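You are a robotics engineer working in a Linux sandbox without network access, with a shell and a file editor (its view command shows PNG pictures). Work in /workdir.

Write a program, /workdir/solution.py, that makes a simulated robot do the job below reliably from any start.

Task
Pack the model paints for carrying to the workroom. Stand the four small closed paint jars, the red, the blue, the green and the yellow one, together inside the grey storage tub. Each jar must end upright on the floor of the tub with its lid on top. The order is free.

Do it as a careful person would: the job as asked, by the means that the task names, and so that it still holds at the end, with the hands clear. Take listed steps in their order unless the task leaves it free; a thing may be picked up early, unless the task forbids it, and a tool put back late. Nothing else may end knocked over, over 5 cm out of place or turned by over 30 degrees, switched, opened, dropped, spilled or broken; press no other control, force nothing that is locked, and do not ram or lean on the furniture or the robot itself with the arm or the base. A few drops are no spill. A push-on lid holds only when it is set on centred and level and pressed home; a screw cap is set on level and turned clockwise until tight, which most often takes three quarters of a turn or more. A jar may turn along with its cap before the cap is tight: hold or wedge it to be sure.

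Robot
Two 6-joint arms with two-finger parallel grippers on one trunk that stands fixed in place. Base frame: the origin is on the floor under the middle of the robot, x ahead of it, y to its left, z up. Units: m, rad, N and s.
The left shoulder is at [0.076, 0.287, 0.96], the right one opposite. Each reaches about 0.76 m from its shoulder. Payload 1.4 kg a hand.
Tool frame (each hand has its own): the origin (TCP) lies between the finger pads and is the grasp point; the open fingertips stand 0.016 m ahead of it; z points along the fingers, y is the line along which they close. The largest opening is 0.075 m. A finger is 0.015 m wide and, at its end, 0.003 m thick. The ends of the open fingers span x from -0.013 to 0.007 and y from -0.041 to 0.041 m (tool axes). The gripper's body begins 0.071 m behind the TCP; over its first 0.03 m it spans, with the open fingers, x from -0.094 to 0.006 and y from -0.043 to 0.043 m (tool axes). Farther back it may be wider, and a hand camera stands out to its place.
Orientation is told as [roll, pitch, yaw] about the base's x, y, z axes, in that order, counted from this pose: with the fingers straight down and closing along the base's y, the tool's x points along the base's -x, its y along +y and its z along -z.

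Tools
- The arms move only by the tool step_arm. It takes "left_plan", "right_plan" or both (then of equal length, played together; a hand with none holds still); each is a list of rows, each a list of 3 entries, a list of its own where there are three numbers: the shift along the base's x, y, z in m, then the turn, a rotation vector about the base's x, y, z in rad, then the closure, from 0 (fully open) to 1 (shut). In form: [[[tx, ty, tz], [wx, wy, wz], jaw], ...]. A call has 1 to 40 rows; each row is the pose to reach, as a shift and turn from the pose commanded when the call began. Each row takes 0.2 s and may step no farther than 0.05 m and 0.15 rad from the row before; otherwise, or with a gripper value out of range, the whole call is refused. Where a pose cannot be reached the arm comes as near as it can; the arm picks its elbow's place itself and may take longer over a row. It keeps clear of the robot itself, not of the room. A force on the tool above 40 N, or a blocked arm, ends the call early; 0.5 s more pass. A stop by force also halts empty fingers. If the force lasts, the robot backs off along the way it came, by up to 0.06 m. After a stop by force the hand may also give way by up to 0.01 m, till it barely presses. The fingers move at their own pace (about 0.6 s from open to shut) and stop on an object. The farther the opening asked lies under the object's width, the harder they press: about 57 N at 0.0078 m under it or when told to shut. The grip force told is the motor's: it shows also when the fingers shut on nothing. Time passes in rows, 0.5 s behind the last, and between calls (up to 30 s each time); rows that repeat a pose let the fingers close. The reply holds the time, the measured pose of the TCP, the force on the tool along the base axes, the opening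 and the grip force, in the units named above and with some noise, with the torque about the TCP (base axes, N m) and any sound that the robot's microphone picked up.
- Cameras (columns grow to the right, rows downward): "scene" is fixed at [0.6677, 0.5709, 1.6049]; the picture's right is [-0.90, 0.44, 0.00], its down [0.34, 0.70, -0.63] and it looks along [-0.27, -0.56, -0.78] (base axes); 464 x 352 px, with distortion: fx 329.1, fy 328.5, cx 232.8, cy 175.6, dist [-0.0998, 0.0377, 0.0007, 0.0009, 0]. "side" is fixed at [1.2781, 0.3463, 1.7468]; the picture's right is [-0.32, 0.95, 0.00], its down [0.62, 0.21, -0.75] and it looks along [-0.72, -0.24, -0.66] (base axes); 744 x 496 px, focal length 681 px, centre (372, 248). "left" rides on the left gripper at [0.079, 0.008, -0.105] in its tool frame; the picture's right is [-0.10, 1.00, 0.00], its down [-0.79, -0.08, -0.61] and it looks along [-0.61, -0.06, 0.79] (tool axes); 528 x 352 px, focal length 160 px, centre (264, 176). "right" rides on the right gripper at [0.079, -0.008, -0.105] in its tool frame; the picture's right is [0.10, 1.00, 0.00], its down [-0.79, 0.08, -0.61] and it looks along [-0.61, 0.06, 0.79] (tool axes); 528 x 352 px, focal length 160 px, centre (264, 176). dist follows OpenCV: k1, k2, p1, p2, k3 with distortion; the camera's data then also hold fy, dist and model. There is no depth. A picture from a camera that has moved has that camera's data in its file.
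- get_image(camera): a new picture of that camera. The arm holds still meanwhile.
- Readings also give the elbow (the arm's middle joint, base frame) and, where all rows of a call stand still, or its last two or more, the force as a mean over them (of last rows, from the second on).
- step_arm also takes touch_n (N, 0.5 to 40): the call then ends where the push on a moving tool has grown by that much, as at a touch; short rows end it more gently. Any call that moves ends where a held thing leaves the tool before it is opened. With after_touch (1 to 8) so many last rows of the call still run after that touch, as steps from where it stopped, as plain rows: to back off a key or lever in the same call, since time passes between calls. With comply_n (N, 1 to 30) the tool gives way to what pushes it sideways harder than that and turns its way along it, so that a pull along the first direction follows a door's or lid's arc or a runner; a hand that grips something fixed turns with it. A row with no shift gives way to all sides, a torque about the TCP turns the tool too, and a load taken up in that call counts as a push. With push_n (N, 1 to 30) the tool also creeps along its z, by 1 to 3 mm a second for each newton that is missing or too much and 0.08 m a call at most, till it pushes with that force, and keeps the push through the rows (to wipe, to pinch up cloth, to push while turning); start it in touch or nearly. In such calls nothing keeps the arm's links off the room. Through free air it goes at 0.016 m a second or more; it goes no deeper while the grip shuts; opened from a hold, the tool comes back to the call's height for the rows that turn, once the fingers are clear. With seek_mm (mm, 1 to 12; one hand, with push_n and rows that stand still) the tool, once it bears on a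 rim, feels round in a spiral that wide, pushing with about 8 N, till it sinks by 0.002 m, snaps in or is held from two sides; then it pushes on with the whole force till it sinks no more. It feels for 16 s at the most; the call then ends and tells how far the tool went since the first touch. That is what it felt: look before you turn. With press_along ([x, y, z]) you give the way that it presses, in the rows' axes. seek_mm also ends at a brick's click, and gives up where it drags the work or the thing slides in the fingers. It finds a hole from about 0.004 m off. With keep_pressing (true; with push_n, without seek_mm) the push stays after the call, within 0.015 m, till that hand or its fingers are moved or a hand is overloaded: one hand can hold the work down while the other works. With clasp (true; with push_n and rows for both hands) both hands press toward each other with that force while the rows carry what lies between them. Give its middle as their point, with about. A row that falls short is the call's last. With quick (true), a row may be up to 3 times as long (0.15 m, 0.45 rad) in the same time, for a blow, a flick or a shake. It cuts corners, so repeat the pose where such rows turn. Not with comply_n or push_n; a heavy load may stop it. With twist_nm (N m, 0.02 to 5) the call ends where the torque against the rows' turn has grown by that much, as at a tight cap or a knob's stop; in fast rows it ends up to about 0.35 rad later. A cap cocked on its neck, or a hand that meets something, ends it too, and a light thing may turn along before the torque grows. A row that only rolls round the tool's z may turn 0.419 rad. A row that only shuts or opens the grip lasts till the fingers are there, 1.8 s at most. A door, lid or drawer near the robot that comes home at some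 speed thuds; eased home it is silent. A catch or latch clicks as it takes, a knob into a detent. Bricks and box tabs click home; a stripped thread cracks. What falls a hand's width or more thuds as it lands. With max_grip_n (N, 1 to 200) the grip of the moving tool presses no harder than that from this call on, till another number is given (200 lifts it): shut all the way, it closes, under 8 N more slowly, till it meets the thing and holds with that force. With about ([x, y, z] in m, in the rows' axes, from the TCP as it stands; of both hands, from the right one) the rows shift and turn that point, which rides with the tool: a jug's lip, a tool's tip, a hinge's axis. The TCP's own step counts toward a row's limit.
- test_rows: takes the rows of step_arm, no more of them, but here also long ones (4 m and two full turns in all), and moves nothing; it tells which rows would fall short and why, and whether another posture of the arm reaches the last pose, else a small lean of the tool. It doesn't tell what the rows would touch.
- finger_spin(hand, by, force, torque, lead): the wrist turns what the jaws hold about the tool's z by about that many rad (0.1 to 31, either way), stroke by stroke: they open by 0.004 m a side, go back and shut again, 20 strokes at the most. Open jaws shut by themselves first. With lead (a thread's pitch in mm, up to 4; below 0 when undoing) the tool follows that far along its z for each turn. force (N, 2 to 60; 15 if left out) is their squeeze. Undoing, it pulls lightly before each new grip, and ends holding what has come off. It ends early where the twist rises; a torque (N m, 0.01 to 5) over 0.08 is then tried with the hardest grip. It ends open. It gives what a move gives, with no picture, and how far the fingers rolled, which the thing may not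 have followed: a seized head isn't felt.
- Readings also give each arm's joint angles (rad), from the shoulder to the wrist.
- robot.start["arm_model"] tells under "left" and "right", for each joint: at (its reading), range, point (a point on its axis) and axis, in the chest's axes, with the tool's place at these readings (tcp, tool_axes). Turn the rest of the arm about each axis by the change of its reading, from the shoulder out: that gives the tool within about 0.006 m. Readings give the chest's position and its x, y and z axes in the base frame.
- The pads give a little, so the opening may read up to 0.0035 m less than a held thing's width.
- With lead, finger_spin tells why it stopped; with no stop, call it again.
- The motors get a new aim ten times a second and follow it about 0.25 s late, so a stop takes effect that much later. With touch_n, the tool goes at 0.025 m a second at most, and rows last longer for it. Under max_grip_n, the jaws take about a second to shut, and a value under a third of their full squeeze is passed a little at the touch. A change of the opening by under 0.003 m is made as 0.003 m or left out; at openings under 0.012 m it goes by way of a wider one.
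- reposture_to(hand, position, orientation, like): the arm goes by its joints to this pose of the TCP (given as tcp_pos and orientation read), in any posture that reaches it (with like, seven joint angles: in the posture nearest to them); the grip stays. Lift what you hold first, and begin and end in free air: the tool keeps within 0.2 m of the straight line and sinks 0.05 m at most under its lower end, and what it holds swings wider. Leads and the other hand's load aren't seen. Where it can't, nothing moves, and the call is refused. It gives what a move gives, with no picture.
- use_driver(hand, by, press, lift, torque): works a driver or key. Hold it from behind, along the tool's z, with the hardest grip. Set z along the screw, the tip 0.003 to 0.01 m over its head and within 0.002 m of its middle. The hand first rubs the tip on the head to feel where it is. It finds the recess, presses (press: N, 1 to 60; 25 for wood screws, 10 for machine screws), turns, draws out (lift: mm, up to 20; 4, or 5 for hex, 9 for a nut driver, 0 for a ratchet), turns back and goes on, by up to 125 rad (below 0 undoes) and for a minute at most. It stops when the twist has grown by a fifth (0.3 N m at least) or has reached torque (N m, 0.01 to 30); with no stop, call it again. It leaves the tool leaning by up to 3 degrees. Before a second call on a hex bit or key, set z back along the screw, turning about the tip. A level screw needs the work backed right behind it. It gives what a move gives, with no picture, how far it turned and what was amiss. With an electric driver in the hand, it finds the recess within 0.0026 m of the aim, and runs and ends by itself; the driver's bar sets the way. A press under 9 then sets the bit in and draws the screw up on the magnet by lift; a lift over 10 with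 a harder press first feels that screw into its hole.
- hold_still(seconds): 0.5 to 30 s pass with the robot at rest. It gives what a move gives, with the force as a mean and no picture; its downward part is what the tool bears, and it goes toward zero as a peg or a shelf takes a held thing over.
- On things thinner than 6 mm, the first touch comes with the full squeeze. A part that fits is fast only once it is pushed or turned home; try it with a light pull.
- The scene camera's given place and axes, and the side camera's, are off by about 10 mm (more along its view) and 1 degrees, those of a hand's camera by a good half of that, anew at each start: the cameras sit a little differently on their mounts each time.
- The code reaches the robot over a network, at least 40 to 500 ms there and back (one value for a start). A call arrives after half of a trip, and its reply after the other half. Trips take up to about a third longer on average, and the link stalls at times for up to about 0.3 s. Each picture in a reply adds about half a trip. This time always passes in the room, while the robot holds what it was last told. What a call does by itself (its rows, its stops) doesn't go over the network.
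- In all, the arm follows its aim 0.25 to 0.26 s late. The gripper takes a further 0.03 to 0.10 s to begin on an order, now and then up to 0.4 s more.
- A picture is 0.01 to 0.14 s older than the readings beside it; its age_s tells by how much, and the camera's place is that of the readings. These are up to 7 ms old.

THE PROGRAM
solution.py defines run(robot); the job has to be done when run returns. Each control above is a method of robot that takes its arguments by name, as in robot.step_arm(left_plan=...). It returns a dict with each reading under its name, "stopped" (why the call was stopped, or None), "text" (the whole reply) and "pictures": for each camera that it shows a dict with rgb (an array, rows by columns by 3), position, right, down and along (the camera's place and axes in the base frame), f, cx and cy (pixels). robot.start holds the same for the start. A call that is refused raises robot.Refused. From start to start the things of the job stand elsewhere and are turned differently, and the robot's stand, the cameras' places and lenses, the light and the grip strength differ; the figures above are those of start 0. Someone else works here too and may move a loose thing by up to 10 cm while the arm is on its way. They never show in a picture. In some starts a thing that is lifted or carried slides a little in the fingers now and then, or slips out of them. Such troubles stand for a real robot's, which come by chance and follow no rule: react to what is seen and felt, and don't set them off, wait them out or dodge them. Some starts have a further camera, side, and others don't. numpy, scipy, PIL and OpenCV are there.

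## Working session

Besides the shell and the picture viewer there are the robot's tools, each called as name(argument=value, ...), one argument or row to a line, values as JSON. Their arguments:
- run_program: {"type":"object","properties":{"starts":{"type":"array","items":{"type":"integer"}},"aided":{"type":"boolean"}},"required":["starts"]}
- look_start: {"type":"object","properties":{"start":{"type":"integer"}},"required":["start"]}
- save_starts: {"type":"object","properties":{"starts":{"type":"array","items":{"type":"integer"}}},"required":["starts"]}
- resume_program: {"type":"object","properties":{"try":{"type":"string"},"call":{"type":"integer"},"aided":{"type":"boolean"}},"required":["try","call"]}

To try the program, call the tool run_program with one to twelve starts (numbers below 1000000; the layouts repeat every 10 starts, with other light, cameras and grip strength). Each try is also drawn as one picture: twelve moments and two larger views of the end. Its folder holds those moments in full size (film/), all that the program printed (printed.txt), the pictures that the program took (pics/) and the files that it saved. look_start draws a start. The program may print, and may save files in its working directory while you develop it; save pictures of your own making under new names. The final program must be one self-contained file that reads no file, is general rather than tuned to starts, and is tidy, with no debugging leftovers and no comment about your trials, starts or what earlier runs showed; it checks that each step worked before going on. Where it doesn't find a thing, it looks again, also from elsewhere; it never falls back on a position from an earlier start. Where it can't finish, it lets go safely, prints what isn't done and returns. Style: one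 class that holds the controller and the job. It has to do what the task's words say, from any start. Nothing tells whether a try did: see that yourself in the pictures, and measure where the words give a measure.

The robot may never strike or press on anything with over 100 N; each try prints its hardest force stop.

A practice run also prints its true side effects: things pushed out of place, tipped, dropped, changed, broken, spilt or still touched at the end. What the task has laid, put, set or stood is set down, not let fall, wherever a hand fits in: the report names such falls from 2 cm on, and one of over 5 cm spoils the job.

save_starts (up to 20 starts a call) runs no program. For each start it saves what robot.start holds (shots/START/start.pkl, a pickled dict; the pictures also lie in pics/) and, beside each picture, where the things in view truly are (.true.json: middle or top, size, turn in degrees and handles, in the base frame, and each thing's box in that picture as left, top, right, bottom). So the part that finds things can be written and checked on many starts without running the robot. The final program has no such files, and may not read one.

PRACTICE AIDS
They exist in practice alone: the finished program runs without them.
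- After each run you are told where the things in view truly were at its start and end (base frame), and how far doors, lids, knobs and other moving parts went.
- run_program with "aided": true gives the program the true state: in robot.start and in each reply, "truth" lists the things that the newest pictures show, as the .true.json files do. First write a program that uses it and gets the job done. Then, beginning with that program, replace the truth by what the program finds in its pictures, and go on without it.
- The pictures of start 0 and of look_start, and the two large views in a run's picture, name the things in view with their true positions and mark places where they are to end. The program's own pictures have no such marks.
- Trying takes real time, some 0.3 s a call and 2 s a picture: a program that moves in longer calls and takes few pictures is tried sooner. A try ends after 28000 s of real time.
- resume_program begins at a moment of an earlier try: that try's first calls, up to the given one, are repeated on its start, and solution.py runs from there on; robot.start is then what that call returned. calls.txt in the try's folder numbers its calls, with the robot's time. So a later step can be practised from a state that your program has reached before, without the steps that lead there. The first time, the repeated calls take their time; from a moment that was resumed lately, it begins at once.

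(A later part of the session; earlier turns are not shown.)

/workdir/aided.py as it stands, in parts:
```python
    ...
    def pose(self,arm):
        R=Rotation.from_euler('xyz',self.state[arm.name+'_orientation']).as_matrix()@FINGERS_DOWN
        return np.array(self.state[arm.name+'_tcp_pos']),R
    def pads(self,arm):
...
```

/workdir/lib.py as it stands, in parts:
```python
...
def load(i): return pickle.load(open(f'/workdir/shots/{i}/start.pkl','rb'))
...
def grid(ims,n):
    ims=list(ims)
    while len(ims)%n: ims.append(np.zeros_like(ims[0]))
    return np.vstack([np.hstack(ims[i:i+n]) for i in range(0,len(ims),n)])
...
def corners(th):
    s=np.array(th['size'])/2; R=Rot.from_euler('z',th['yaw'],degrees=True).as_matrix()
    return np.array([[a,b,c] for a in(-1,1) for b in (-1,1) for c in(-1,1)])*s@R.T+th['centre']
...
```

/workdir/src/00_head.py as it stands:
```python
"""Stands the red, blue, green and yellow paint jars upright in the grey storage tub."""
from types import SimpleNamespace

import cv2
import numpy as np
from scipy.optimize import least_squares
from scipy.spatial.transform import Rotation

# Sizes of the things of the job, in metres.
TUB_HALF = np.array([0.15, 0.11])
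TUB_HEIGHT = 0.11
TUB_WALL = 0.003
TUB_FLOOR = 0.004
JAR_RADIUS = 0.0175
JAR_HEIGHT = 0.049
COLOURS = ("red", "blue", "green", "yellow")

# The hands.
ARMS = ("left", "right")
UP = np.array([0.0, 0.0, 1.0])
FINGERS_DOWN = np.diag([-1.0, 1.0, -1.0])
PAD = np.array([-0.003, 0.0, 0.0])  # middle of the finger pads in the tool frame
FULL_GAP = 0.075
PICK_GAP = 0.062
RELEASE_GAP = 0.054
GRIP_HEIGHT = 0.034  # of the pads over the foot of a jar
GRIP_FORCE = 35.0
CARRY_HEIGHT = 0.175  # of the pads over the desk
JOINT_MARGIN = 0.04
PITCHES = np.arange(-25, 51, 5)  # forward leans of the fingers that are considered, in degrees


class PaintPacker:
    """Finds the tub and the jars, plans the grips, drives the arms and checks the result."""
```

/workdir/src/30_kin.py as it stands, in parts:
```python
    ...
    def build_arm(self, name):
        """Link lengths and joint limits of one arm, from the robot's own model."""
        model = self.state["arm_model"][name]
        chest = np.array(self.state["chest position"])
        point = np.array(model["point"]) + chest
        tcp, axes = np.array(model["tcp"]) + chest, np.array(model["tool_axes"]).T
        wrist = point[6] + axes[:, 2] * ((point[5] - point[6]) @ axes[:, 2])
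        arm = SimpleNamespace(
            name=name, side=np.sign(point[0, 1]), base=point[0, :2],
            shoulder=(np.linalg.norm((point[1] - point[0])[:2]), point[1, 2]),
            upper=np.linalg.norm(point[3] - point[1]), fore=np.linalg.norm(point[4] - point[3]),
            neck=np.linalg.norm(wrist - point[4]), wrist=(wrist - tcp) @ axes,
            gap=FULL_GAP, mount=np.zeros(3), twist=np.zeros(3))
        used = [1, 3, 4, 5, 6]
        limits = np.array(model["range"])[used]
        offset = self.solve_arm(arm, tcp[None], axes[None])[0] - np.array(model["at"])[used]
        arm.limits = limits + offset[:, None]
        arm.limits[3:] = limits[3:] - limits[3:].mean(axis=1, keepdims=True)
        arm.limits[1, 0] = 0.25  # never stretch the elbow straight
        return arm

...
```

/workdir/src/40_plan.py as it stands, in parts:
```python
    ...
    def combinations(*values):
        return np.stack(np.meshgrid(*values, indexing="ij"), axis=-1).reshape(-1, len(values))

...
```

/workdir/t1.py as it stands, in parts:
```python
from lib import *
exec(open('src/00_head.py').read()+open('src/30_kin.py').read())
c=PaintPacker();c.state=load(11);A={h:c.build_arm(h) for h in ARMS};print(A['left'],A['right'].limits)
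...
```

```bash
cd /workdir
grep -h -B1 "^MOVED" runs/004_*/out.txt | cut -c1-75; python3 - <<'E'
import re,glob,numpy as np
np.set_printoptions(precision=1,suppress=True,linewidth=170)
A=[]
for f in sorted(glob.glob('runs/004_*/out.txt')):
    J=[];S=[]
    for l in open(f):
        v=[np.array(x.replace(',',' ').split(),float) for x in re.findall(r'\[([-\d\. e,+]+)\]',l)]
        if l.startswith('  mv'): A.append(np.r_[v[0][2],v[1],v[2],v[3],v[4]])
        if 'jar-pads' in l: J.append('%d/%s'%(v[0][2],l.split()[-1]))
        if 'lags' in l: J.append('(%.0f)'%(1000*float(l.split()[-1])))
    print(f[9:16],' '.join(J))
A=np.array(A)
for lo,hi in((.9,.95),(.84,.85),(.82,.83),(.815,.82),(.8,.81),(.78,.8)):
    B=A[(A[:,0]>lo)&(A[:,0]<hi),1:];print(lo,len(B),'mean',B.mean(0),'\n     max',np.abs(B).max(0))
E
```

```text
  mv 170.5 right [ 0.521 -0.285  0.845] err [0.9 0.4 5.3] [ 0.2 -0.6  0. ] 
MOVED 170.5 red [ 0.521 -0.285  0.78 ] [ 0.51  -0.196  0.78 ] 0
--
  mv 57.0 left [0.455 0.176 0.845] err [ 1.7 -0.1  5.2] [ 0.3 -0.8 -0.7] [1
MOVED 57.0 green [0.455 0.176 0.78 ] [0.413 0.216 0.78 ] 0
--
  mv 14.5 right [ 0.449 -0.231  0.845] err [ 2.9 -0.9  6.5] [-0.1 -0.9  0.1
MOVED 14.5 red [ 0.449 -0.231  0.78 ] [ 0.506 -0.178  0.78 ] 0
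--
  mv 74.7 left [0.562 0.227 0.845] err [ 0.2 -0.1 -0.6] [-0.1 -0.2 -0.3] [ 
MOVED 74.7 green [0.562 0.227 0.78 ] [0.513 0.25  0.78 ] 0
--
  mv 157.9 left [0.466 0.163 0.845] err [ 1.8 -0.7  6.6] [-0.2 -0.9 -0.2] [
MOVED 157.9 yellow [0.466 0.163 0.78 ] [0.514 0.136 0.78 ] 0
--
  mv 56.0 right [ 0.543 -0.261  0.845] err [ 2.1 -0.5  6.1] [ 0.1 -0.6  0.1
MOVED 56.0 blue [ 0.543 -0.261  0.78 ] [ 0.458 -0.236  0.78 ] 0
start1/ -14/5 -14/4 -15/1 (5) -13/1 -17/1 -17/1 (7) -14/2 -16/1 -16/1 (6) -13/2 -16/6 -13/4 (4)
start10 -14/2 -17/7 -16/1 (6) -14/2 -16/4 -17/0 (6) -13/6 -16/7 -15/1 (5) -16/2 -17/5 -17/1 (7)
start14 -84/0 -12/2 -11/14 -12/8 (4) -140/0 -16/2 -18/9 -18/3 (8) -15/2 -19/15 -20/8 (11) -16/4 -17/9 -16/7 (8)
start2/ -13/1 -14/11 -14/7 (5) -17/1 -19/6 -19/1 (10) -14/8 -15/8 -15/0 (5) -13/5 -16/7 -16/5 (6)
start3/ -12/1 -15/14 -15/9 (7) -17/3 -19/11 -19/7 (11) -13/1 -13/1 -13/1 (3) -78/0 -14/2 -12/4 -11/3 (2)
start5/ -7/6 -8/4 -7/1 (-2) -15/1 -17/6 -16/1 (6) -14/7 -18/6 -18/3 (9) -15/6 -17/16 -18/10 (10)
start6/ -16/7 -15/2 -15/1 (4) -22/2 -24/4 -22/2 (13) -13/7 -12/10 -12/6 (3) -14/3 -15/3 -14/4 (5)
start7/ -12/6 -12/2 -13/1 (3) -15/7 -18/5 -18/2 (8) -14/6 -14/8 -15/5 (6) -13/5 -14/5 -13/5 (5)
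start8/ -13/5 -13/4 -14/2 (4) -14/0 -16/5 -16/2 (6) -14/2 -19/8 -19/5 (11) -13/6 -15/15 -14/14 (8)
start9/ -15/1 -15/7 -16/2 (6) -14/1 -13/9 -13/7 (5) -13/5 -16/9 -17/2 (7) -13/1 -12/15 -12/9 (3)
0.9 199 mean [-0.5  0.1 -3.9  0.   0.6  0.  -0.6  0.1 -3.9  0.8  0.1 -0.7] 
     max [ 5.4  5.  15.2  1.   2.4  1.   5.4  5.1 15.1  8.   4.5  3.2]
0.84 49 mean [ 1.2 -0.1  5.4 -0.  -0.7  0.   1.1 -0.1  5.4 -0.6 -0.   1.2] 
     max [3.3 3.2 8.2 0.5 1.1 0.7 3.3 3.1 8.5 9.  1.1 2.6]
0.82 43 mean [ 1.6 -0.   5.7 -0.  -0.7  0.   1.6  0.   5.7 -0.1 -0.1  1.3] 
     max [3.7 3.3 9.6 0.4 1.2 0.7 3.6 3.3 9.7 7.2 1.8 2.5]
0.815 40 mean [ 0.6  0.1  4.5 -0.  -0.3  0.   0.5  0.   4.4 -0.1 -0.   0.7] 
     max [ 6.6  3.6 11.1  0.8  1.1  0.5  6.4  3.1 10.7  8.1  5.5  2. ]
0.8 40 mean [ 0.7  0.1  5.  -0.  -0.3  0.   0.5  0.   4.9 -0.1  0.3  0.8] 
     max [4.4 3.1 7.5 0.8 0.7 0.5 3.7 3.1 7.4 6.2 4.4 1.9]
0.78 86 mean [ 1.9 -0.1  6.4 -0.  -0.7  0.   1.9 -0.   6.4 -0.5  0.   1.5] 
     max [3.7 3.4 9.2 0.5 1.  0.7 3.7 3.4 9.2 6.  1.6 2.7]
```

```bash
cd /workdir; cat > e7.py <<'E'
from lib import *
import glob
rows=[]
for f in sorted(glob.glob('runs/00[34]_*/log.pkl')):
    L=pickle.load(open(f,'rb'))
    for k,(tag,c,o,st) in enumerate(L):
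        if tag.startswith('in:') and st[c+'_finger_gap']>.02:
            cr=[L[j][2]['pictures'][c]['rgb'][105:225,214:314,::-1] for j in(k-6,k-4,k-3,k-2,k-1,k)]
            m=[cv2.cvtColor(np.ascontiguousarray(x),cv2.COLOR_BGR2HSV) for x in (cr[2],cr[5])]
            h={'red':178,'blue':110,'green':60,'yellow':27}[tag[3:]]
            m=[(np.abs((x[...,0].astype(int)-h+90)%180-90)<(5 if h in(178,27) else 15))&(x[...,1]>100) for x in m]
            rows.append(((m[0]^m[1]).sum()/max(1,(m[0]|m[1]).sum()),f,cr))
rows.sort(key=lambda r:-r[0]);print([(round(float(r[0]),2),r[1][14:16]) for r in rows[:24]])
cv2.imwrite('view/z.png',cv2.resize(grid([np.hstack(r[2]) for r in rows[:14]],2),None,fx=1.4,fy=1.4,interpolation=cv2.INTER_CUBIC))
E
python3 e7.py
```

```text
[(1.0, '0/'), (1.0, '4/'), (1.0, '4/'), (1.0, '10'), (1.0, '6/'), (0.96, '8/'), (0.95, '9/'), (0.89, '3/'), (0.86, '14'), (0.85, '2/'), (0.83, '7/'), (0.79, '5/'), (0.67, '14'), (0.64, '14'), (0.57, '0/'), (0.5, '1/'), (0.48, '4/'), (0.45, '1/'), (0.42, '14'), (0.37, '9/'), (0.36, '3/'), (0.35, '6/'), (0.33, '2/'), (0.32, '8/')]
```

View /workdir/view/z.png

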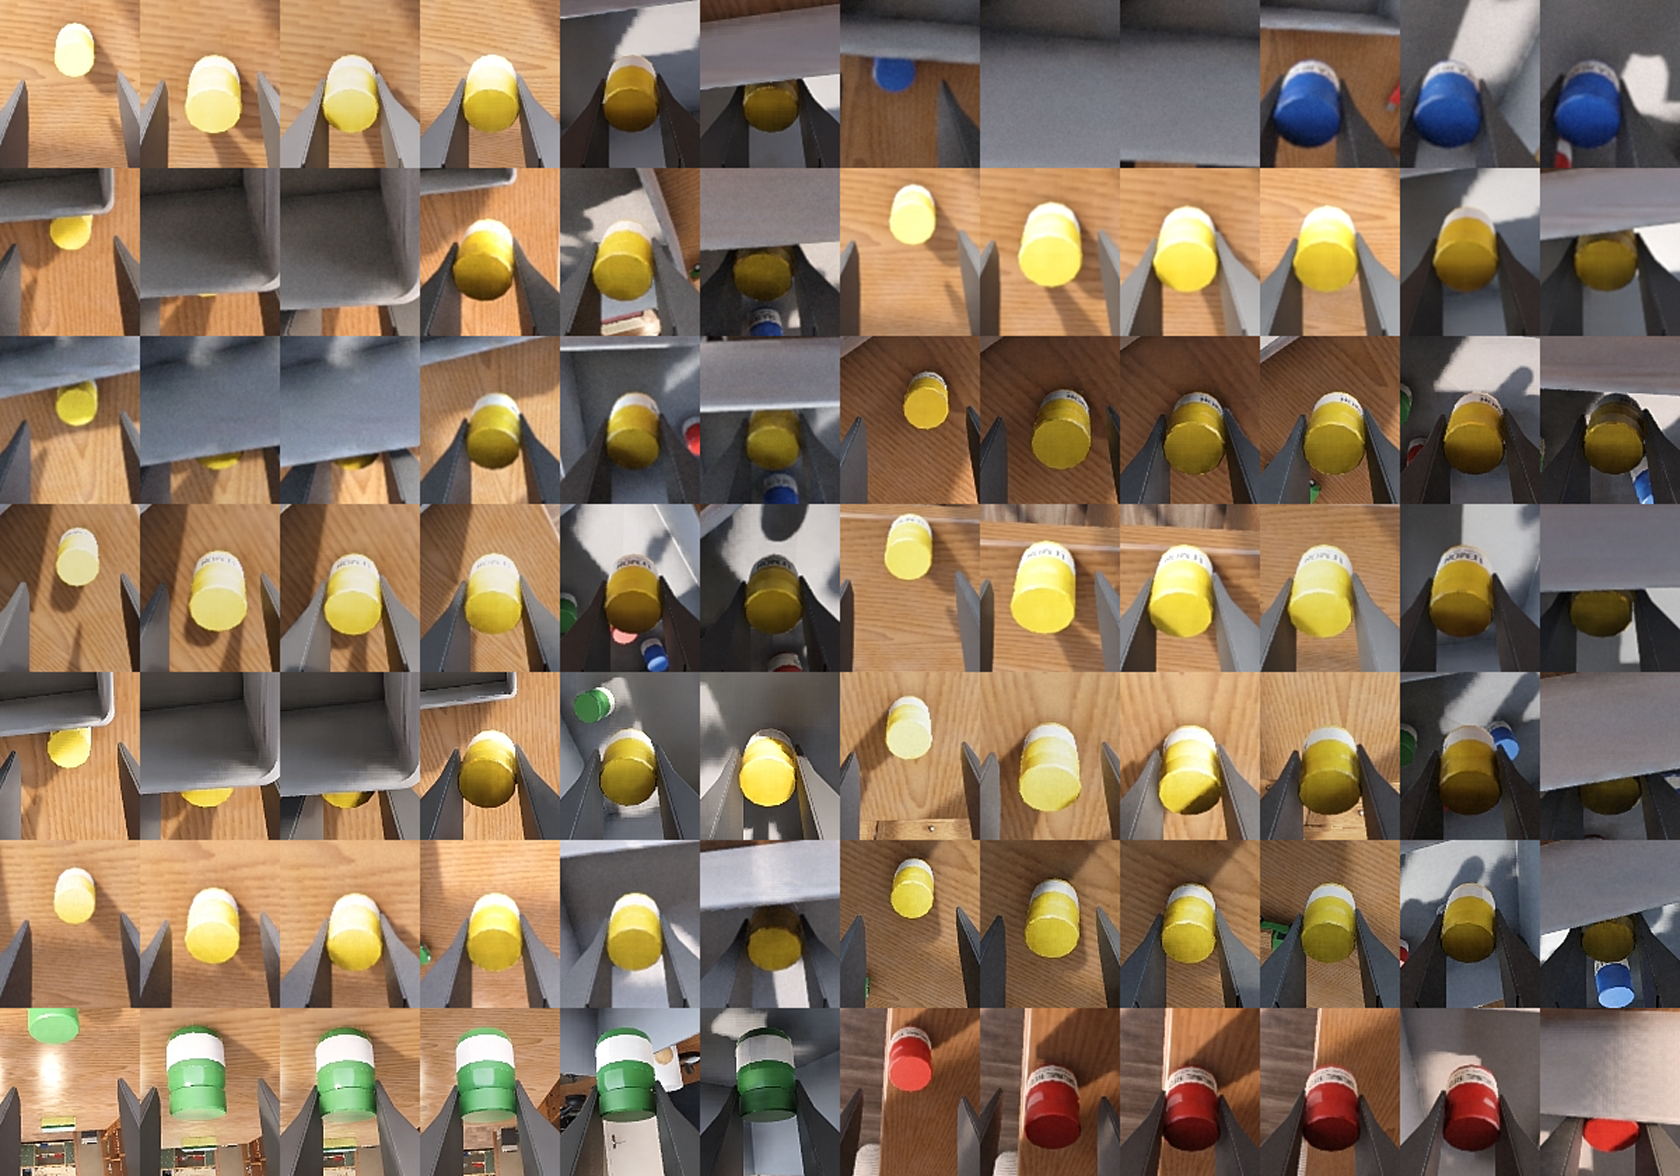

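```bash
cd /workdir; cat > src/10_cam.py <<'E'
    # ------------------------------------------------------------------ pictures

    def read_pose(self, arm):
        """TCP and tool axes as the motors tell them."""
        turn = Rotation.from_euler("xyz", self.state[arm.name + "_orientation"])
        return np.array(self.state[arm.name + "_tcp_pos"]), turn.as_matrix() @ FINGERS_DOWN

    def true_pose(self, arm):
        """TCP and tool axes, corrected by what the hand's camera has shown."""
        tcp, axes = self.read_pose(arm)
        return tcp + arm.error[3:], Rotation.from_rotvec(arm.error[:3]).as_matrix() @ axes

    def look(self, camera):
        return self.make_view(camera, self.robot.get_image(camera=camera)["pictures"][camera])

    def make_view(self, camera, picture):
        """An undistorted picture with its gradients. `error` (turn about `pivot`, shift) corrects its pose."""
        rgb = np.ascontiguousarray(picture["rgb"], dtype=np.uint8)
        focal = np.array([picture["f"], picture.get("fy", picture["f"])])
        centre = np.array([picture["cx"], picture["cy"]]) - 0.5
        if picture.get("dist") is not None:
            matrix = np.array([[focal[0], 0, centre[0]], [0, focal[1], centre[1]], [0, 0, 1]])
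            rgb = cv2.undistort(rgb, matrix, np.array(picture["dist"], float))
        lab = cv2.cvtColor(rgb.astype(np.float32) / 255, cv2.COLOR_RGB2LAB)
        lab = cv2.GaussianBlur(lab, (0, 0), 0.9)
        view = SimpleNamespace(
            name=camera, rgb=rgb, focal=focal, centre=centre, arm=None, tints={},
            gradient=[cv2.Sobel(lab, -1, 1, 0) / 8, cv2.Sobel(lab, -1, 0, 1) / 8],
            axes=np.array([picture["right"], picture["down"], picture["along"]], float).T,
            position=np.array(picture["position"], float), hidden=np.zeros(rgb.shape[:2], np.float32))
        view.pivot, view.error = view.position, self.camera_errors.get(camera, np.zeros(6))
        for arm in self.arms:
            if arm.name == camera:
                view.arm, view.error, view.gap = arm, arm.error, self.state[camera + "_finger_gap"]
                view.pivot, view.tool = self.read_pose(arm)
                view.position = view.position + view.tool @ arm.mount
                self.mask_hand(view)
        return view

    @staticmethod
    def camera_poses(view, errors):
        errors = np.atleast_2d(errors)
        turn = Rotation.from_rotvec(errors[:, :3]).as_matrix()
        return view.pivot + turn @ (view.position - view.pivot) + errors[:, 3:], turn @ view.axes

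    def project(self, view, points, errors=None):
        """Pixels of points (m, 3) or of n sets of them, for one camera error or n of them: (n, m, 2)."""
        position, axes = self.camera_poses(view, view.error if errors is None else errors)
        seen = (points - position[:, None]) @ axes
        return seen[..., :2] / np.maximum(seen[..., 2:], 1e-3) * view.focal + view.centre

    def rays(self, view, pixels):
        """The camera's place and the unit directions through these pixels."""
        position, axes = self.camera_poses(view, view.error)
        flat = (np.asarray(pixels, float) - view.centre) / view.focal
        directions = flat @ axes[0, :, :2].T + axes[0, :, 2]
        return position[0], directions / np.linalg.norm(directions, axis=-1, keepdims=True)

    @staticmethod
    def sample(image, pixels, outside=0.0):
        return cv2.remap(image, np.clip(pixels, -9, 9999).astype(np.float32), None, cv2.INTER_LINEAR,
                         borderMode=cv2.BORDER_CONSTANT, borderValue=outside)

    def edge_support(self, view, pixels, further):
        """From 0 to 1: how clearly an edge runs from each pixel toward its `further` one."""
        along = further - pixels
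        along = (along / (np.linalg.norm(along, axis=-1, keepdims=True) + 1e-9)).astype(np.float32)
        du, dv = (self.sample(gradient, pixels) for gradient in view.gradient)
        across, lengthwise = du * along[..., 1:] - dv * along[..., :1], du * along[..., :1] + dv * along[..., 1:]
        across, lengthwise = (np.sqrt(np.einsum("...k,...k", part, part)) for part in (across, lengthwise))
        return np.maximum(across - 2 * lengthwise, 0) / (across + 1.5)

    def maximise(self, score, seeds, spread, rounds=8, count=400):
        """Shrinking random search around the best of the seeds; gives the best parameters and score."""
        values = score(seeds)
        for step in range(rounds):
            best = np.argsort(-values)[:max(24 - 3 * step, 4)]
            fresh = seeds[self.random.choice(best, count)]
            fresh = fresh + self.random.normal(size=fresh.shape) * np.asarray(spread) * 0.65 ** step
            seeds, values = np.vstack([seeds[best], fresh]), np.r_[values[best], score(fresh)]
        return seeds[values.argmax()], values.max()

    @staticmethod
    def along_segments(starts, ends, count):
        """Evenly spaced points on each segment, and for each a point a little further along."""
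        shares = ((np.arange(count) + 0.5) / count)[:, None]
        return [(starts[:, None] + (shares + extra) * (ends - starts)[:, None]).reshape(-1, 3) for extra in (0, 0.01)]

    def mask_hand(self, view):
        """Marks the pixels that the hand itself covers in its camera's picture."""
        finger = FINGER_OUTLINE[:8] - [0, (FULL_GAP - view.gap) / 2, 0]
        body = self.combinations([0.012, -0.09], [-0.045, 0.045], [-0.062, -0.1])
        motor = self.combinations([-0.015, -0.07], [-0.03, 0.03], [-0.1, -0.16])
        for part in (finger, finger * [1, -1, 1], body, motor):
            pixels = self.project(view, view.pivot + part @ view.tool.T, np.zeros(6))[0]
            cv2.fillConvexPoly(view.hidden, cv2.convexHull(pixels.round().astype(np.int32)), 1.0)
        view.hidden = cv2.dilate(view.hidden, np.ones((3, 3), np.uint8))

    def calibrate_mount(self, arm, views):
        """Finds where the camera truly sits on the hand, from the outline of the open fingers."""
        starts, ends = (np.vstack([FINGER_OUTLINE[list(index)] * [1, side, 1] for side in (1, -1)])
                        for index in zip(*FINGER_EDGES))
        outline = self.along_segments(starts, ends, 10)

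        def score(shifts):
            total = -0.003 * ((shifts / 0.006) ** 2).sum(axis=1)
            for view in views:
                errors = np.c_[np.zeros_like(shifts), shifts @ view.tool.T]
                pixels = (self.project(view, view.pivot + points @ view.tool.T, errors) for points in outline)
                total += self.edge_support(view, *pixels).mean(axis=1) / len(views)
            return total

        shift, quality = self.maximise(score, self.random.normal(size=(5000, 3)) * 0.006, 0.002)
        if quality > 0.3:
            arm.mount = arm.mount + shift
        return quality

E
python3 - <<'E'
p='src/00_head.py';s=open(p).read()
s=s.replace("FULL_GAP = 0.075\n","""FINGER_OUTLINE = np.array([  # corners of one open finger and of its rail, in the tool frame
    [4.2, 37.4, 16.5], [11.2, 37.7, -58.9], [-6.1, 37.4, 16.0], [-44.4, 37.5, -39.2],
    [6.6, 39.8, 14.2], [8.5, 43.4, -15.0], [10.6, 58.4, -57.2], [11.0, 58.4, -74.0],
    [-1.0, 42.7, -70.6], [-2.3, 42.8, -80.6], [-0.5, 30.2, -70.5]]) / 1000
FINGER_EDGES = ((0, 1), (2, 3), (4, 5), (5, 6), (8, 9), (8, 10))
FULL_GAP = 0.075
""")
open(p,'w').write(s)
p='src/30_kin.py';s=open(p).read()
s=s.replace("twist=np.zeros(3)","error=np.zeros(6)")
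open(p,'w').write(s)
E
cat > dev.py <<'E'
from lib import *
import glob,os,time,sys
cv2.setNumThreads(1)
_src=''.join(open(f).read() for f in sorted(glob.glob('/workdir/src/*.py')))
open('/tmp/joined.py','w').write(_src); exec(compile(_src,'/tmp/joined.py','exec'))
def blank(state):
    c=PaintPacker.__new__(PaintPacker);c.state=state;c.arms=[c.build_arm(h) for h in ARMS];c.camera_errors={};c.random=np.random.default_rng(0);c.jars={};c.desk=.756;c.tub=None
    return c
def tub_of(T):
    for t in T:
        if t['name']=='tub': return np.r_[t['top'][:2],np.radians(t['yaw'])]
def jars_of(T): return dict(zip(COLOURS,[t for t in T if t['name']=='paint pot']))
def true_error(c,view,T):
    H,W=view.rgb.shape[:2]
    T=[t for t in T if 'box' in t and 'size' in t and 'centre' in t and t.get('tilt',9)==0 and t['box'][0]>0 and t['box'][1]>0 and t['box'][2]<W and t['box'][3]<H and t['name'] not in('desk lamp',)]
    def res(x):
        r=[x[:3]/.1,x[3:]/.01]
        for th in T:
            uv=c.project(view,corners(th),x)[0]+.5;b=np.r_[uv.min(0),uv.max(0)]-th['box']
            r.append(b if th['name']=='storage tub' else np.r_[b[0]+b[2],b[1]+b[3]]/2)
        return np.concatenate(r)
    o=least_squares(res,np.zeros(6),loss='soft_l1',x_scale=.01);return o.x,len(T),np.abs(o.fun[6:]).mean() if T else 9
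E
cat > e8.py <<'E'
from dev import *
for f in sorted(glob.glob('runs/00[34]_*/log.pkl')):
    n=int(f.split('start')[1].split('/')[0]);L=pickle.load(open(f,'rb'));s=load(n);c=blank(s);o=[]
    for arm in c.arms:
        c.state=s;v=[c.make_view(arm.name,s['pictures'][arm.name])]
        l=[l for l in L if l[1]==arm.name][0];c.state=l[3];v.append(c.make_view(arm.name,l[2]['pictures'][arm.name]))
        q=c.calibrate_mount(arm,v);o.append((round(q,2),(arm.mount*1000).round(1)))
    print(n,*[x for a in o for x in a]);E=[]
    for tag,cam,o,st in L:
        c.state=st;v=c.make_view(cam,o['pictures'][cam]);x,k,r=true_error(c,v,o['truth']);E.append((x,k,r))
        if n in(3,) and tag.split(':')[0] in('survey','above','near','over'): print('  ',tag,cam,np.degrees(x[:3]).round(1),(x[3:]*1000).round(),k,round(r,1),round(st[cam+'_orientation'][2],1) if v.arm else '')
    pickle.dump(dict(mount=[a.mount for a in c.arms],E=E,n=n),open(f.replace('log','cal'),'wb'))
E
python3 e8.py
```

```text
0 0.51 [ 4.9  0.  -8.9] 0.5 [  4.9   0.9 -11.5]
4 0.47 [-2.   2.9 -3.2] 0.49 [ 0.7 11.7  0.8]
1 0.52 [ 5.7 -2.8  1.2] 0.53 [-6.2  5.3  8.5]
10 0.5 [-8.   0.7  2.4] 0.54 [ 1.5  2.2 -4.8]
14 0.52 [-3.6  1.6  3.4] 0.53 [ 6.  -0.9  0.4]
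2 0.52 [-7.   0.3  9.2] 0.55 [-4.8  5.8  6. ]
3 0.52 [-8.3  3.7  6.6] 0.49 [-0.9 -0.3 -3.1]
   survey scene [0. 0. 0.] [0. 0. 0.] 0 9 
   survey right [0. 0. 0.] [0. 0. 0.] 0 9 -0.0
   survey left [0. 0. 0.] [0. 0. 0.] 0 9 0.0
   survey side [0. 0. 0.] [0. 0. 0.] 0 9 
   above:yellow left [0. 0. 0.] [0. 0. 0.] 0 9 0.0
   near:yellow left [0. 0. 0.] [0. 0. 0.] 0 9 0.0
   over:yellow left [0. 0. 0.] [0. 0. 0.] 0 9 -1.6
   above:green left [0. 0. 0.] [0. 0. 0.] 0 9 -0.1
   near:green left [0. 0. 0.] [0. 0. 0.] 0 9 -0.1
   over:green left [0. 0. 0.] [0. 0. 0.] 0 9 -1.3
   above:red right [0. 0. 0.] [0. 0. 0.] 0 9 -0.4
   near:red right [0. 0. 0.] [0. 0. 0.] 0 9 -0.4
   over:red right [0. 0. 0.] [0. 0. 0.] 0 9 -0.1
   above:blue right [0. 0. 0.] [0. 0. 0.] 0 9 -1.3
   near:blue right [0. 0. 0.] [0. 0. 0.] 0 9 -1.3
   above:blue right [0. 0. 0.] [0. 0. 0.] 0 9 -1.3
   near:blue right [0. 0. 0.] [0. 0. 0.] 0 9 -1.3
   over:blue right [0. 0. 0.] [0. 0. 0.] 0 9 1.8
5 0.52 [ 0.9  1.1 -7.2] 0.52 [ 3.1 -3.2 -1.6]
6 0.51 [ 6.4 -1.6 -6.7] 0.53 [-4.4  0.7  4.2]
7 0.51 [ 4.8 -2.1 -8.6] 0.52 [ 5.9  2.9 -8. ]
8 0.52 [-4.2 -2.9  6.1] 0.54 [ 2.2  5.9 -0.9]
9 0.54 [ 1.3 -1.7 -4.9] 0.48 [6.7 5.1 1.5]
```

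```bash
cd /workdir
cat > src/20_tub.py <<'E'
    # ------------------------------------------------------------------ seeing the tub

    @staticmethod
    def greyness(view):
        """+1 on grey, -1 on the warm wood of the desk, 0 where the hand is in the way."""
        if "grey" not in view.tints:
            red, _, blue = cv2.split(cv2.GaussianBlur(view.rgb.astype(np.float32), (0, 0), 0.8))
            warmth = (red - blue) / (red + blue + 10)
            view.tints["grey"] = np.clip((0.17 - warmth) / 0.13, -1, 1) * (1 - view.hidden)
        return view.tints["grey"]

    def tub_evidence(self, view, poses, errors):
        """How well tub poses (x, y, yaw, desk height) with these camera errors fit the picture.

        Gives the summed evidence along the tub's edges and the number of edge points in view.
        """
        count = max(len(poses), len(errors))
        poses = np.broadcast_to(poses, (count, 4))
        turn = Rotation.from_euler("z", poses[:, 2:3]).as_matrix()
        origin = poses[:, None, [0, 1, 3]]
        eye = ((self.camera_poses(view, errors)[0][:, None] - origin) @ turn)[:, 0]
        normals = np.array([[1, 0, 0], [0, 1, 0], [-1, 0, 0], [0, -1, 0]])
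        facing = eye @ normals.T > np.tile(TUB_HALF, 2)
        after = np.roll(facing, -1, axis=1)
        starts = np.array([[1, -1, 0], [1, 1, 0], [-1, 1, 0], [-1, -1, 0]]) * np.r_[TUB_HALF, 0]
        ends = np.roll(starts, -1, axis=0)
        posts = ends - np.sign(ends) * 0.0015

        def pixels_of(points):
            return self.project(view, origin + points @ turn.transpose(0, 2, 1), errors)

        grey, middle = self.greyness(view), 0.5 * TUB_HEIGHT * UP
        total, in_view = np.zeros(count), np.zeros(count)
        for first, last, number, shown, outline in (
                (starts + TUB_HEIGHT * UP, ends + TUB_HEIGHT * UP, 14, np.ones_like(facing), ~facing),
                (starts + 0.001 * UP, ends + 0.001 * UP, 10, facing, facing),
                (posts, posts + TUB_HEIGHT * UP, 6, facing ^ after, facing ^ after)):
            points, further = self.along_segments(first, last, number)
            shown, outline = np.repeat(shown, number, axis=1), np.repeat(outline, number, axis=1)
            inset = TUB_WALL * np.repeat(normals, number, axis=0) * ~outline[..., None]
            pixels, further = pixels_of(points - inset), pixels_of(further - inset)
            inward = (further - pixels)[..., ::-1] * [1, -1]
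            inward *= np.sign((inward * (pixels_of(points + 0.02 * (middle - points)) - pixels)).sum(-1))[..., None]
            inward /= np.linalg.norm(inward, axis=-1, keepdims=True) + 1e-9
            within, beyond = (sum(self.sample(grey, pixels + side * reach * inward) for reach in (2, 5, 11)) / 3
                              for side in (1, -1))
            colour = np.where(outline, (within - beyond) / 2, np.minimum(beyond, 0)) + np.minimum(within, 0)
            weight = shown * (1 - self.sample(view.hidden, pixels, 1.0))
            total += (weight * (self.edge_support(view, pixels, further) - 0.15 + 0.6 * colour)).sum(axis=1)
            in_view += weight.sum(axis=1)
        opening = self.combinations(np.linspace(-0.12, 0.12, 5), np.linspace(-0.08, 0.08, 4), [TUB_HEIGHT])
        return total + 0.6 * np.minimum(self.sample(grey, pixels_of(opening)), 0).sum(axis=1), in_view

    def align(self, view, pose, doubt):
        """The camera error under which the tub, at this pose, fits best; its score and its quality per point."""
        def score(errors):
            return self.tub_evidence(view, pose[None], errors)[0] - 0.5 * (((errors - view.error) / doubt) ** 2).sum(1)

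        seeds = view.error + self.random.normal(size=(1500, 6)) * doubt * self.random.uniform(0, 1.3, (1500, 1))
        error, value = self.maximise(score, seeds, 0.4 * doubt)
        evidence, in_view = self.tub_evidence(view, pose[None], error[None])
        return error, value, evidence[0] / max(in_view[0], 25)

E
python3 - <<'E'
p='src/10_cam.py';s=open(p).read()
a=s.index("    def maximise");b=s.index("    @staticmethod\n    def along_segments")
s=s[:a]+'''    def maximise(self, score, seeds, spread, rounds=12, count=300):
        """Random search that narrows in on the best of the seeds; gives the best parameters and score."""
        values = score(seeds)
        for step in range(rounds):
            best = np.argsort(-values)[:20]
            parent, one, other = seeds[self.random.choice(best, (3, count))]
            jitter = self.random.normal(size=parent.shape) * self.random.uniform(0, 1, (count, 1))
            fresh = parent + 0.5 * (one - other) + jitter * np.asarray(spread) * 0.78 ** step
            seeds, values = np.vstack([seeds[best], fresh]), np.r_[values[best], score(fresh)]
        return seeds[values.argmax()], values.max()

'''+s[b:]
open(p,'w').write(s)
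E
cat >> dev.py <<'E'
def draw_tub(c,v,im,pose,err,col):
    R=Rot.from_euler('z',pose[2]).as_matrix();s=np.array([[1,-1,0],[1,1,0],[-1,1,0],[-1,-1,0]])*[.15,.11,0];e=np.roll(s,-1,0)
    P=np.vstack([c.along_segments(a,b,n)[0] for a,b,n in((s,e,12),(s+.11*UP,e+.11*UP,30),(s,s+.11*UP,8))])@R.T+pose[[0,1,3]]
    for u,w in c.project(v,P,err)[0]:
        if 0<u<im.shape[1] and 0<w<im.shape[0]: cv2.circle(im,(int(round(u)),int(round(w))),1,col,-1)
E
cat > e9.py <<'E'
from dev import *
from multiprocessing import Pool
def go(f):
    L=pickle.load(open(f,'rb'));cal=pickle.load(open(f.replace('log','cal'),'rb'));c=blank(load(cal['n']));ims=[];out=[];E=[]
    for a,m in zip(c.arms,cal['mount']):a.mount=m
    for tag,cam,o,st in L:
        c.state=st;v=c.make_view(cam,o['pictures'][cam]);pose=np.r_[tub_of(o['truth']),.756];k=tag.split(':')[0]
        if k in('survey','above','hover','over','up','final','lift'):
            t=time.time();x,val,q=c.align(v,pose,np.repeat([.04,.006] if v.arm else [.015,.012],3));t=time.time()-t
            out.append('%-13s %-5s %s %s %.1f %.2f %.1fs'%(tag,cam,np.degrees(x[:3]).round(1),(x[3:]*1000).round(),val,q,t))
            if v.arm and q>.3: v.arm.error=x
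            im=v.rgb[:,:,::-1].copy();draw_tub(c,v,im,pose,x,(0,255,0));cv2.putText(im,tag+' %.2f'%q,(4,16),0,.6,(0,255,255),2)
            if k in('survey','above','hover','over'): ims.append(cv2.resize(im,(440,293),interpolation=cv2.INTER_AREA))
            E.append((x,q))
        else: E.append((v.error,None))
    cal['E']=E;pickle.dump(cal,open(f.replace('log','cal'),'wb'))
    cv2.imwrite(f'view/tub{cal["n"]}.png',grid(ims[:16],4));open(f'view/tub{cal["n"]}.txt','w').write('\n'.join(out))
with Pool(2) as p:p.map(go,sorted(glob.glob('runs/00[34]_*/log.pkl')))
E
export OMP_NUM_THREADS=1 OPENBLAS_NUM_THREADS=1; time python3 e9.py; cat view/tub3.txt
```

```text
survey        scene [-0.8  1.   0.7] [ 6. -2.  5.] 38.1 0.51 0.3s
survey        right [-2.2 -1.2  3.2] [-1. -3.  2.] 68.5 0.85 0.2s
survey        left  [-3.1 -0.6  3.9] [ 1. -0.  6.] 51.3 0.75 0.3s
survey        side  [-0.3  0.2  0.6] [ 5.  2. -0.] 68.3 0.78 0.3s
above:yellow  left  [-1.5 -1.1  5.3] [-2.  3.  7.] 34.9 0.71 0.3s
hover:yellow  left  [-1.6 -1.4  4.6] [1. 4. 4.] 23.7 0.65 0.3s
lift:yellow   left  [-2.2 -0.2  4.8] [1. 6. 4.] 37.9 0.69 0.3s
over:yellow   left  [-2.1  0.8  5.1] [-6.  3. -3.] 46.5 0.94 0.3s
up:yellow     left  [-1.8  1.2  4.1] [-3.  3. -3.] 43.4 0.91 0.3s
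above:green   left  [-4.   0.7  2.9] [-5.  2.  3.] 30.4 0.83 0.3s
hover:green   left  [-3.9  0.5  2.5] [-1.  1.  3.] 22.9 0.73 0.3s
lift:green    left  [-3.9  1.   2.5] [-4.  3.  3.] 31.5 0.81 0.3s
over:green    left  [-2.2  2.3  3.4] [-6.  3. -2.] 22.3 0.75 0.3s
up:green      left  [-1.8  3.   4.2] [-4.  3. -2.] 24.1 0.82 0.3s
above:red     right [-1.  -0.6  4. ] [-7. -4.  5.] 30.9 0.80 0.3s
hover:red     right [-1.1 -0.5  3.7] [-6. -3.  3.] 20.8 0.72 0.3s
lift:red      right [-0.7 -0.9  4. ] [-8. -5.  4.] 31.1 0.78 0.3s
over:red      right [-1.6 -2.1  3.6] [ 1. -1. -0.] 60.9 0.96 0.3s
up:red        right [-3.1 -1.7  2.7] [1. 4. 3.] 57.1 0.97 0.3s
above:blue    right [ 0.1 -0.7  3.5] [-6. -0. -2.] 36.1 0.86 0.3s
hover:blue    right [1.9 0.1 3. ] [-3.  4. -2.] 31.8 0.81 0.3s
lift:blue     right [ 1.7 -0.9  2.8] [-5.  3. -3.] 33.6 0.84 0.3s
above:blue    right [-0.5 -0.   2.8] [-5.  1.  1.] 40.1 0.87 0.3s
hover:blue    right [-0.5 -0.4  2.9] [-4.  3. -0.] 35.5 0.89 0.3s
lift:blue     right [-0.8  0.7  3. ] [-3.  1.  3.] 40.6 0.89 0.3s
over:blue     right [-0.2  1.1  2.8] [3. 2. 4.] 45.4 0.92 0.3s
up:blue       right [-0.3 -0.3  4.2] [3. 3. 6.] 43.1 0.92 0.3s
final         scene [-0.7  1.   0.5] [ 7. -6.  6.] 35.8 0.48 0.2s
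final         right [-2.3 -0.7  3.3] [ 0. -2.  5.] 70.1 0.86 0.2s
final         left  [-3.3 -0.8  3.7] [1. 2. 5.] 48.2 0.73 0.2s
final         side  [-0.5 -0.   0.5] [0. 4. 3.] 69.2 0.79 0.2s
real	1m0.022s
user	1m54.090s
sys	0m0.884s
```

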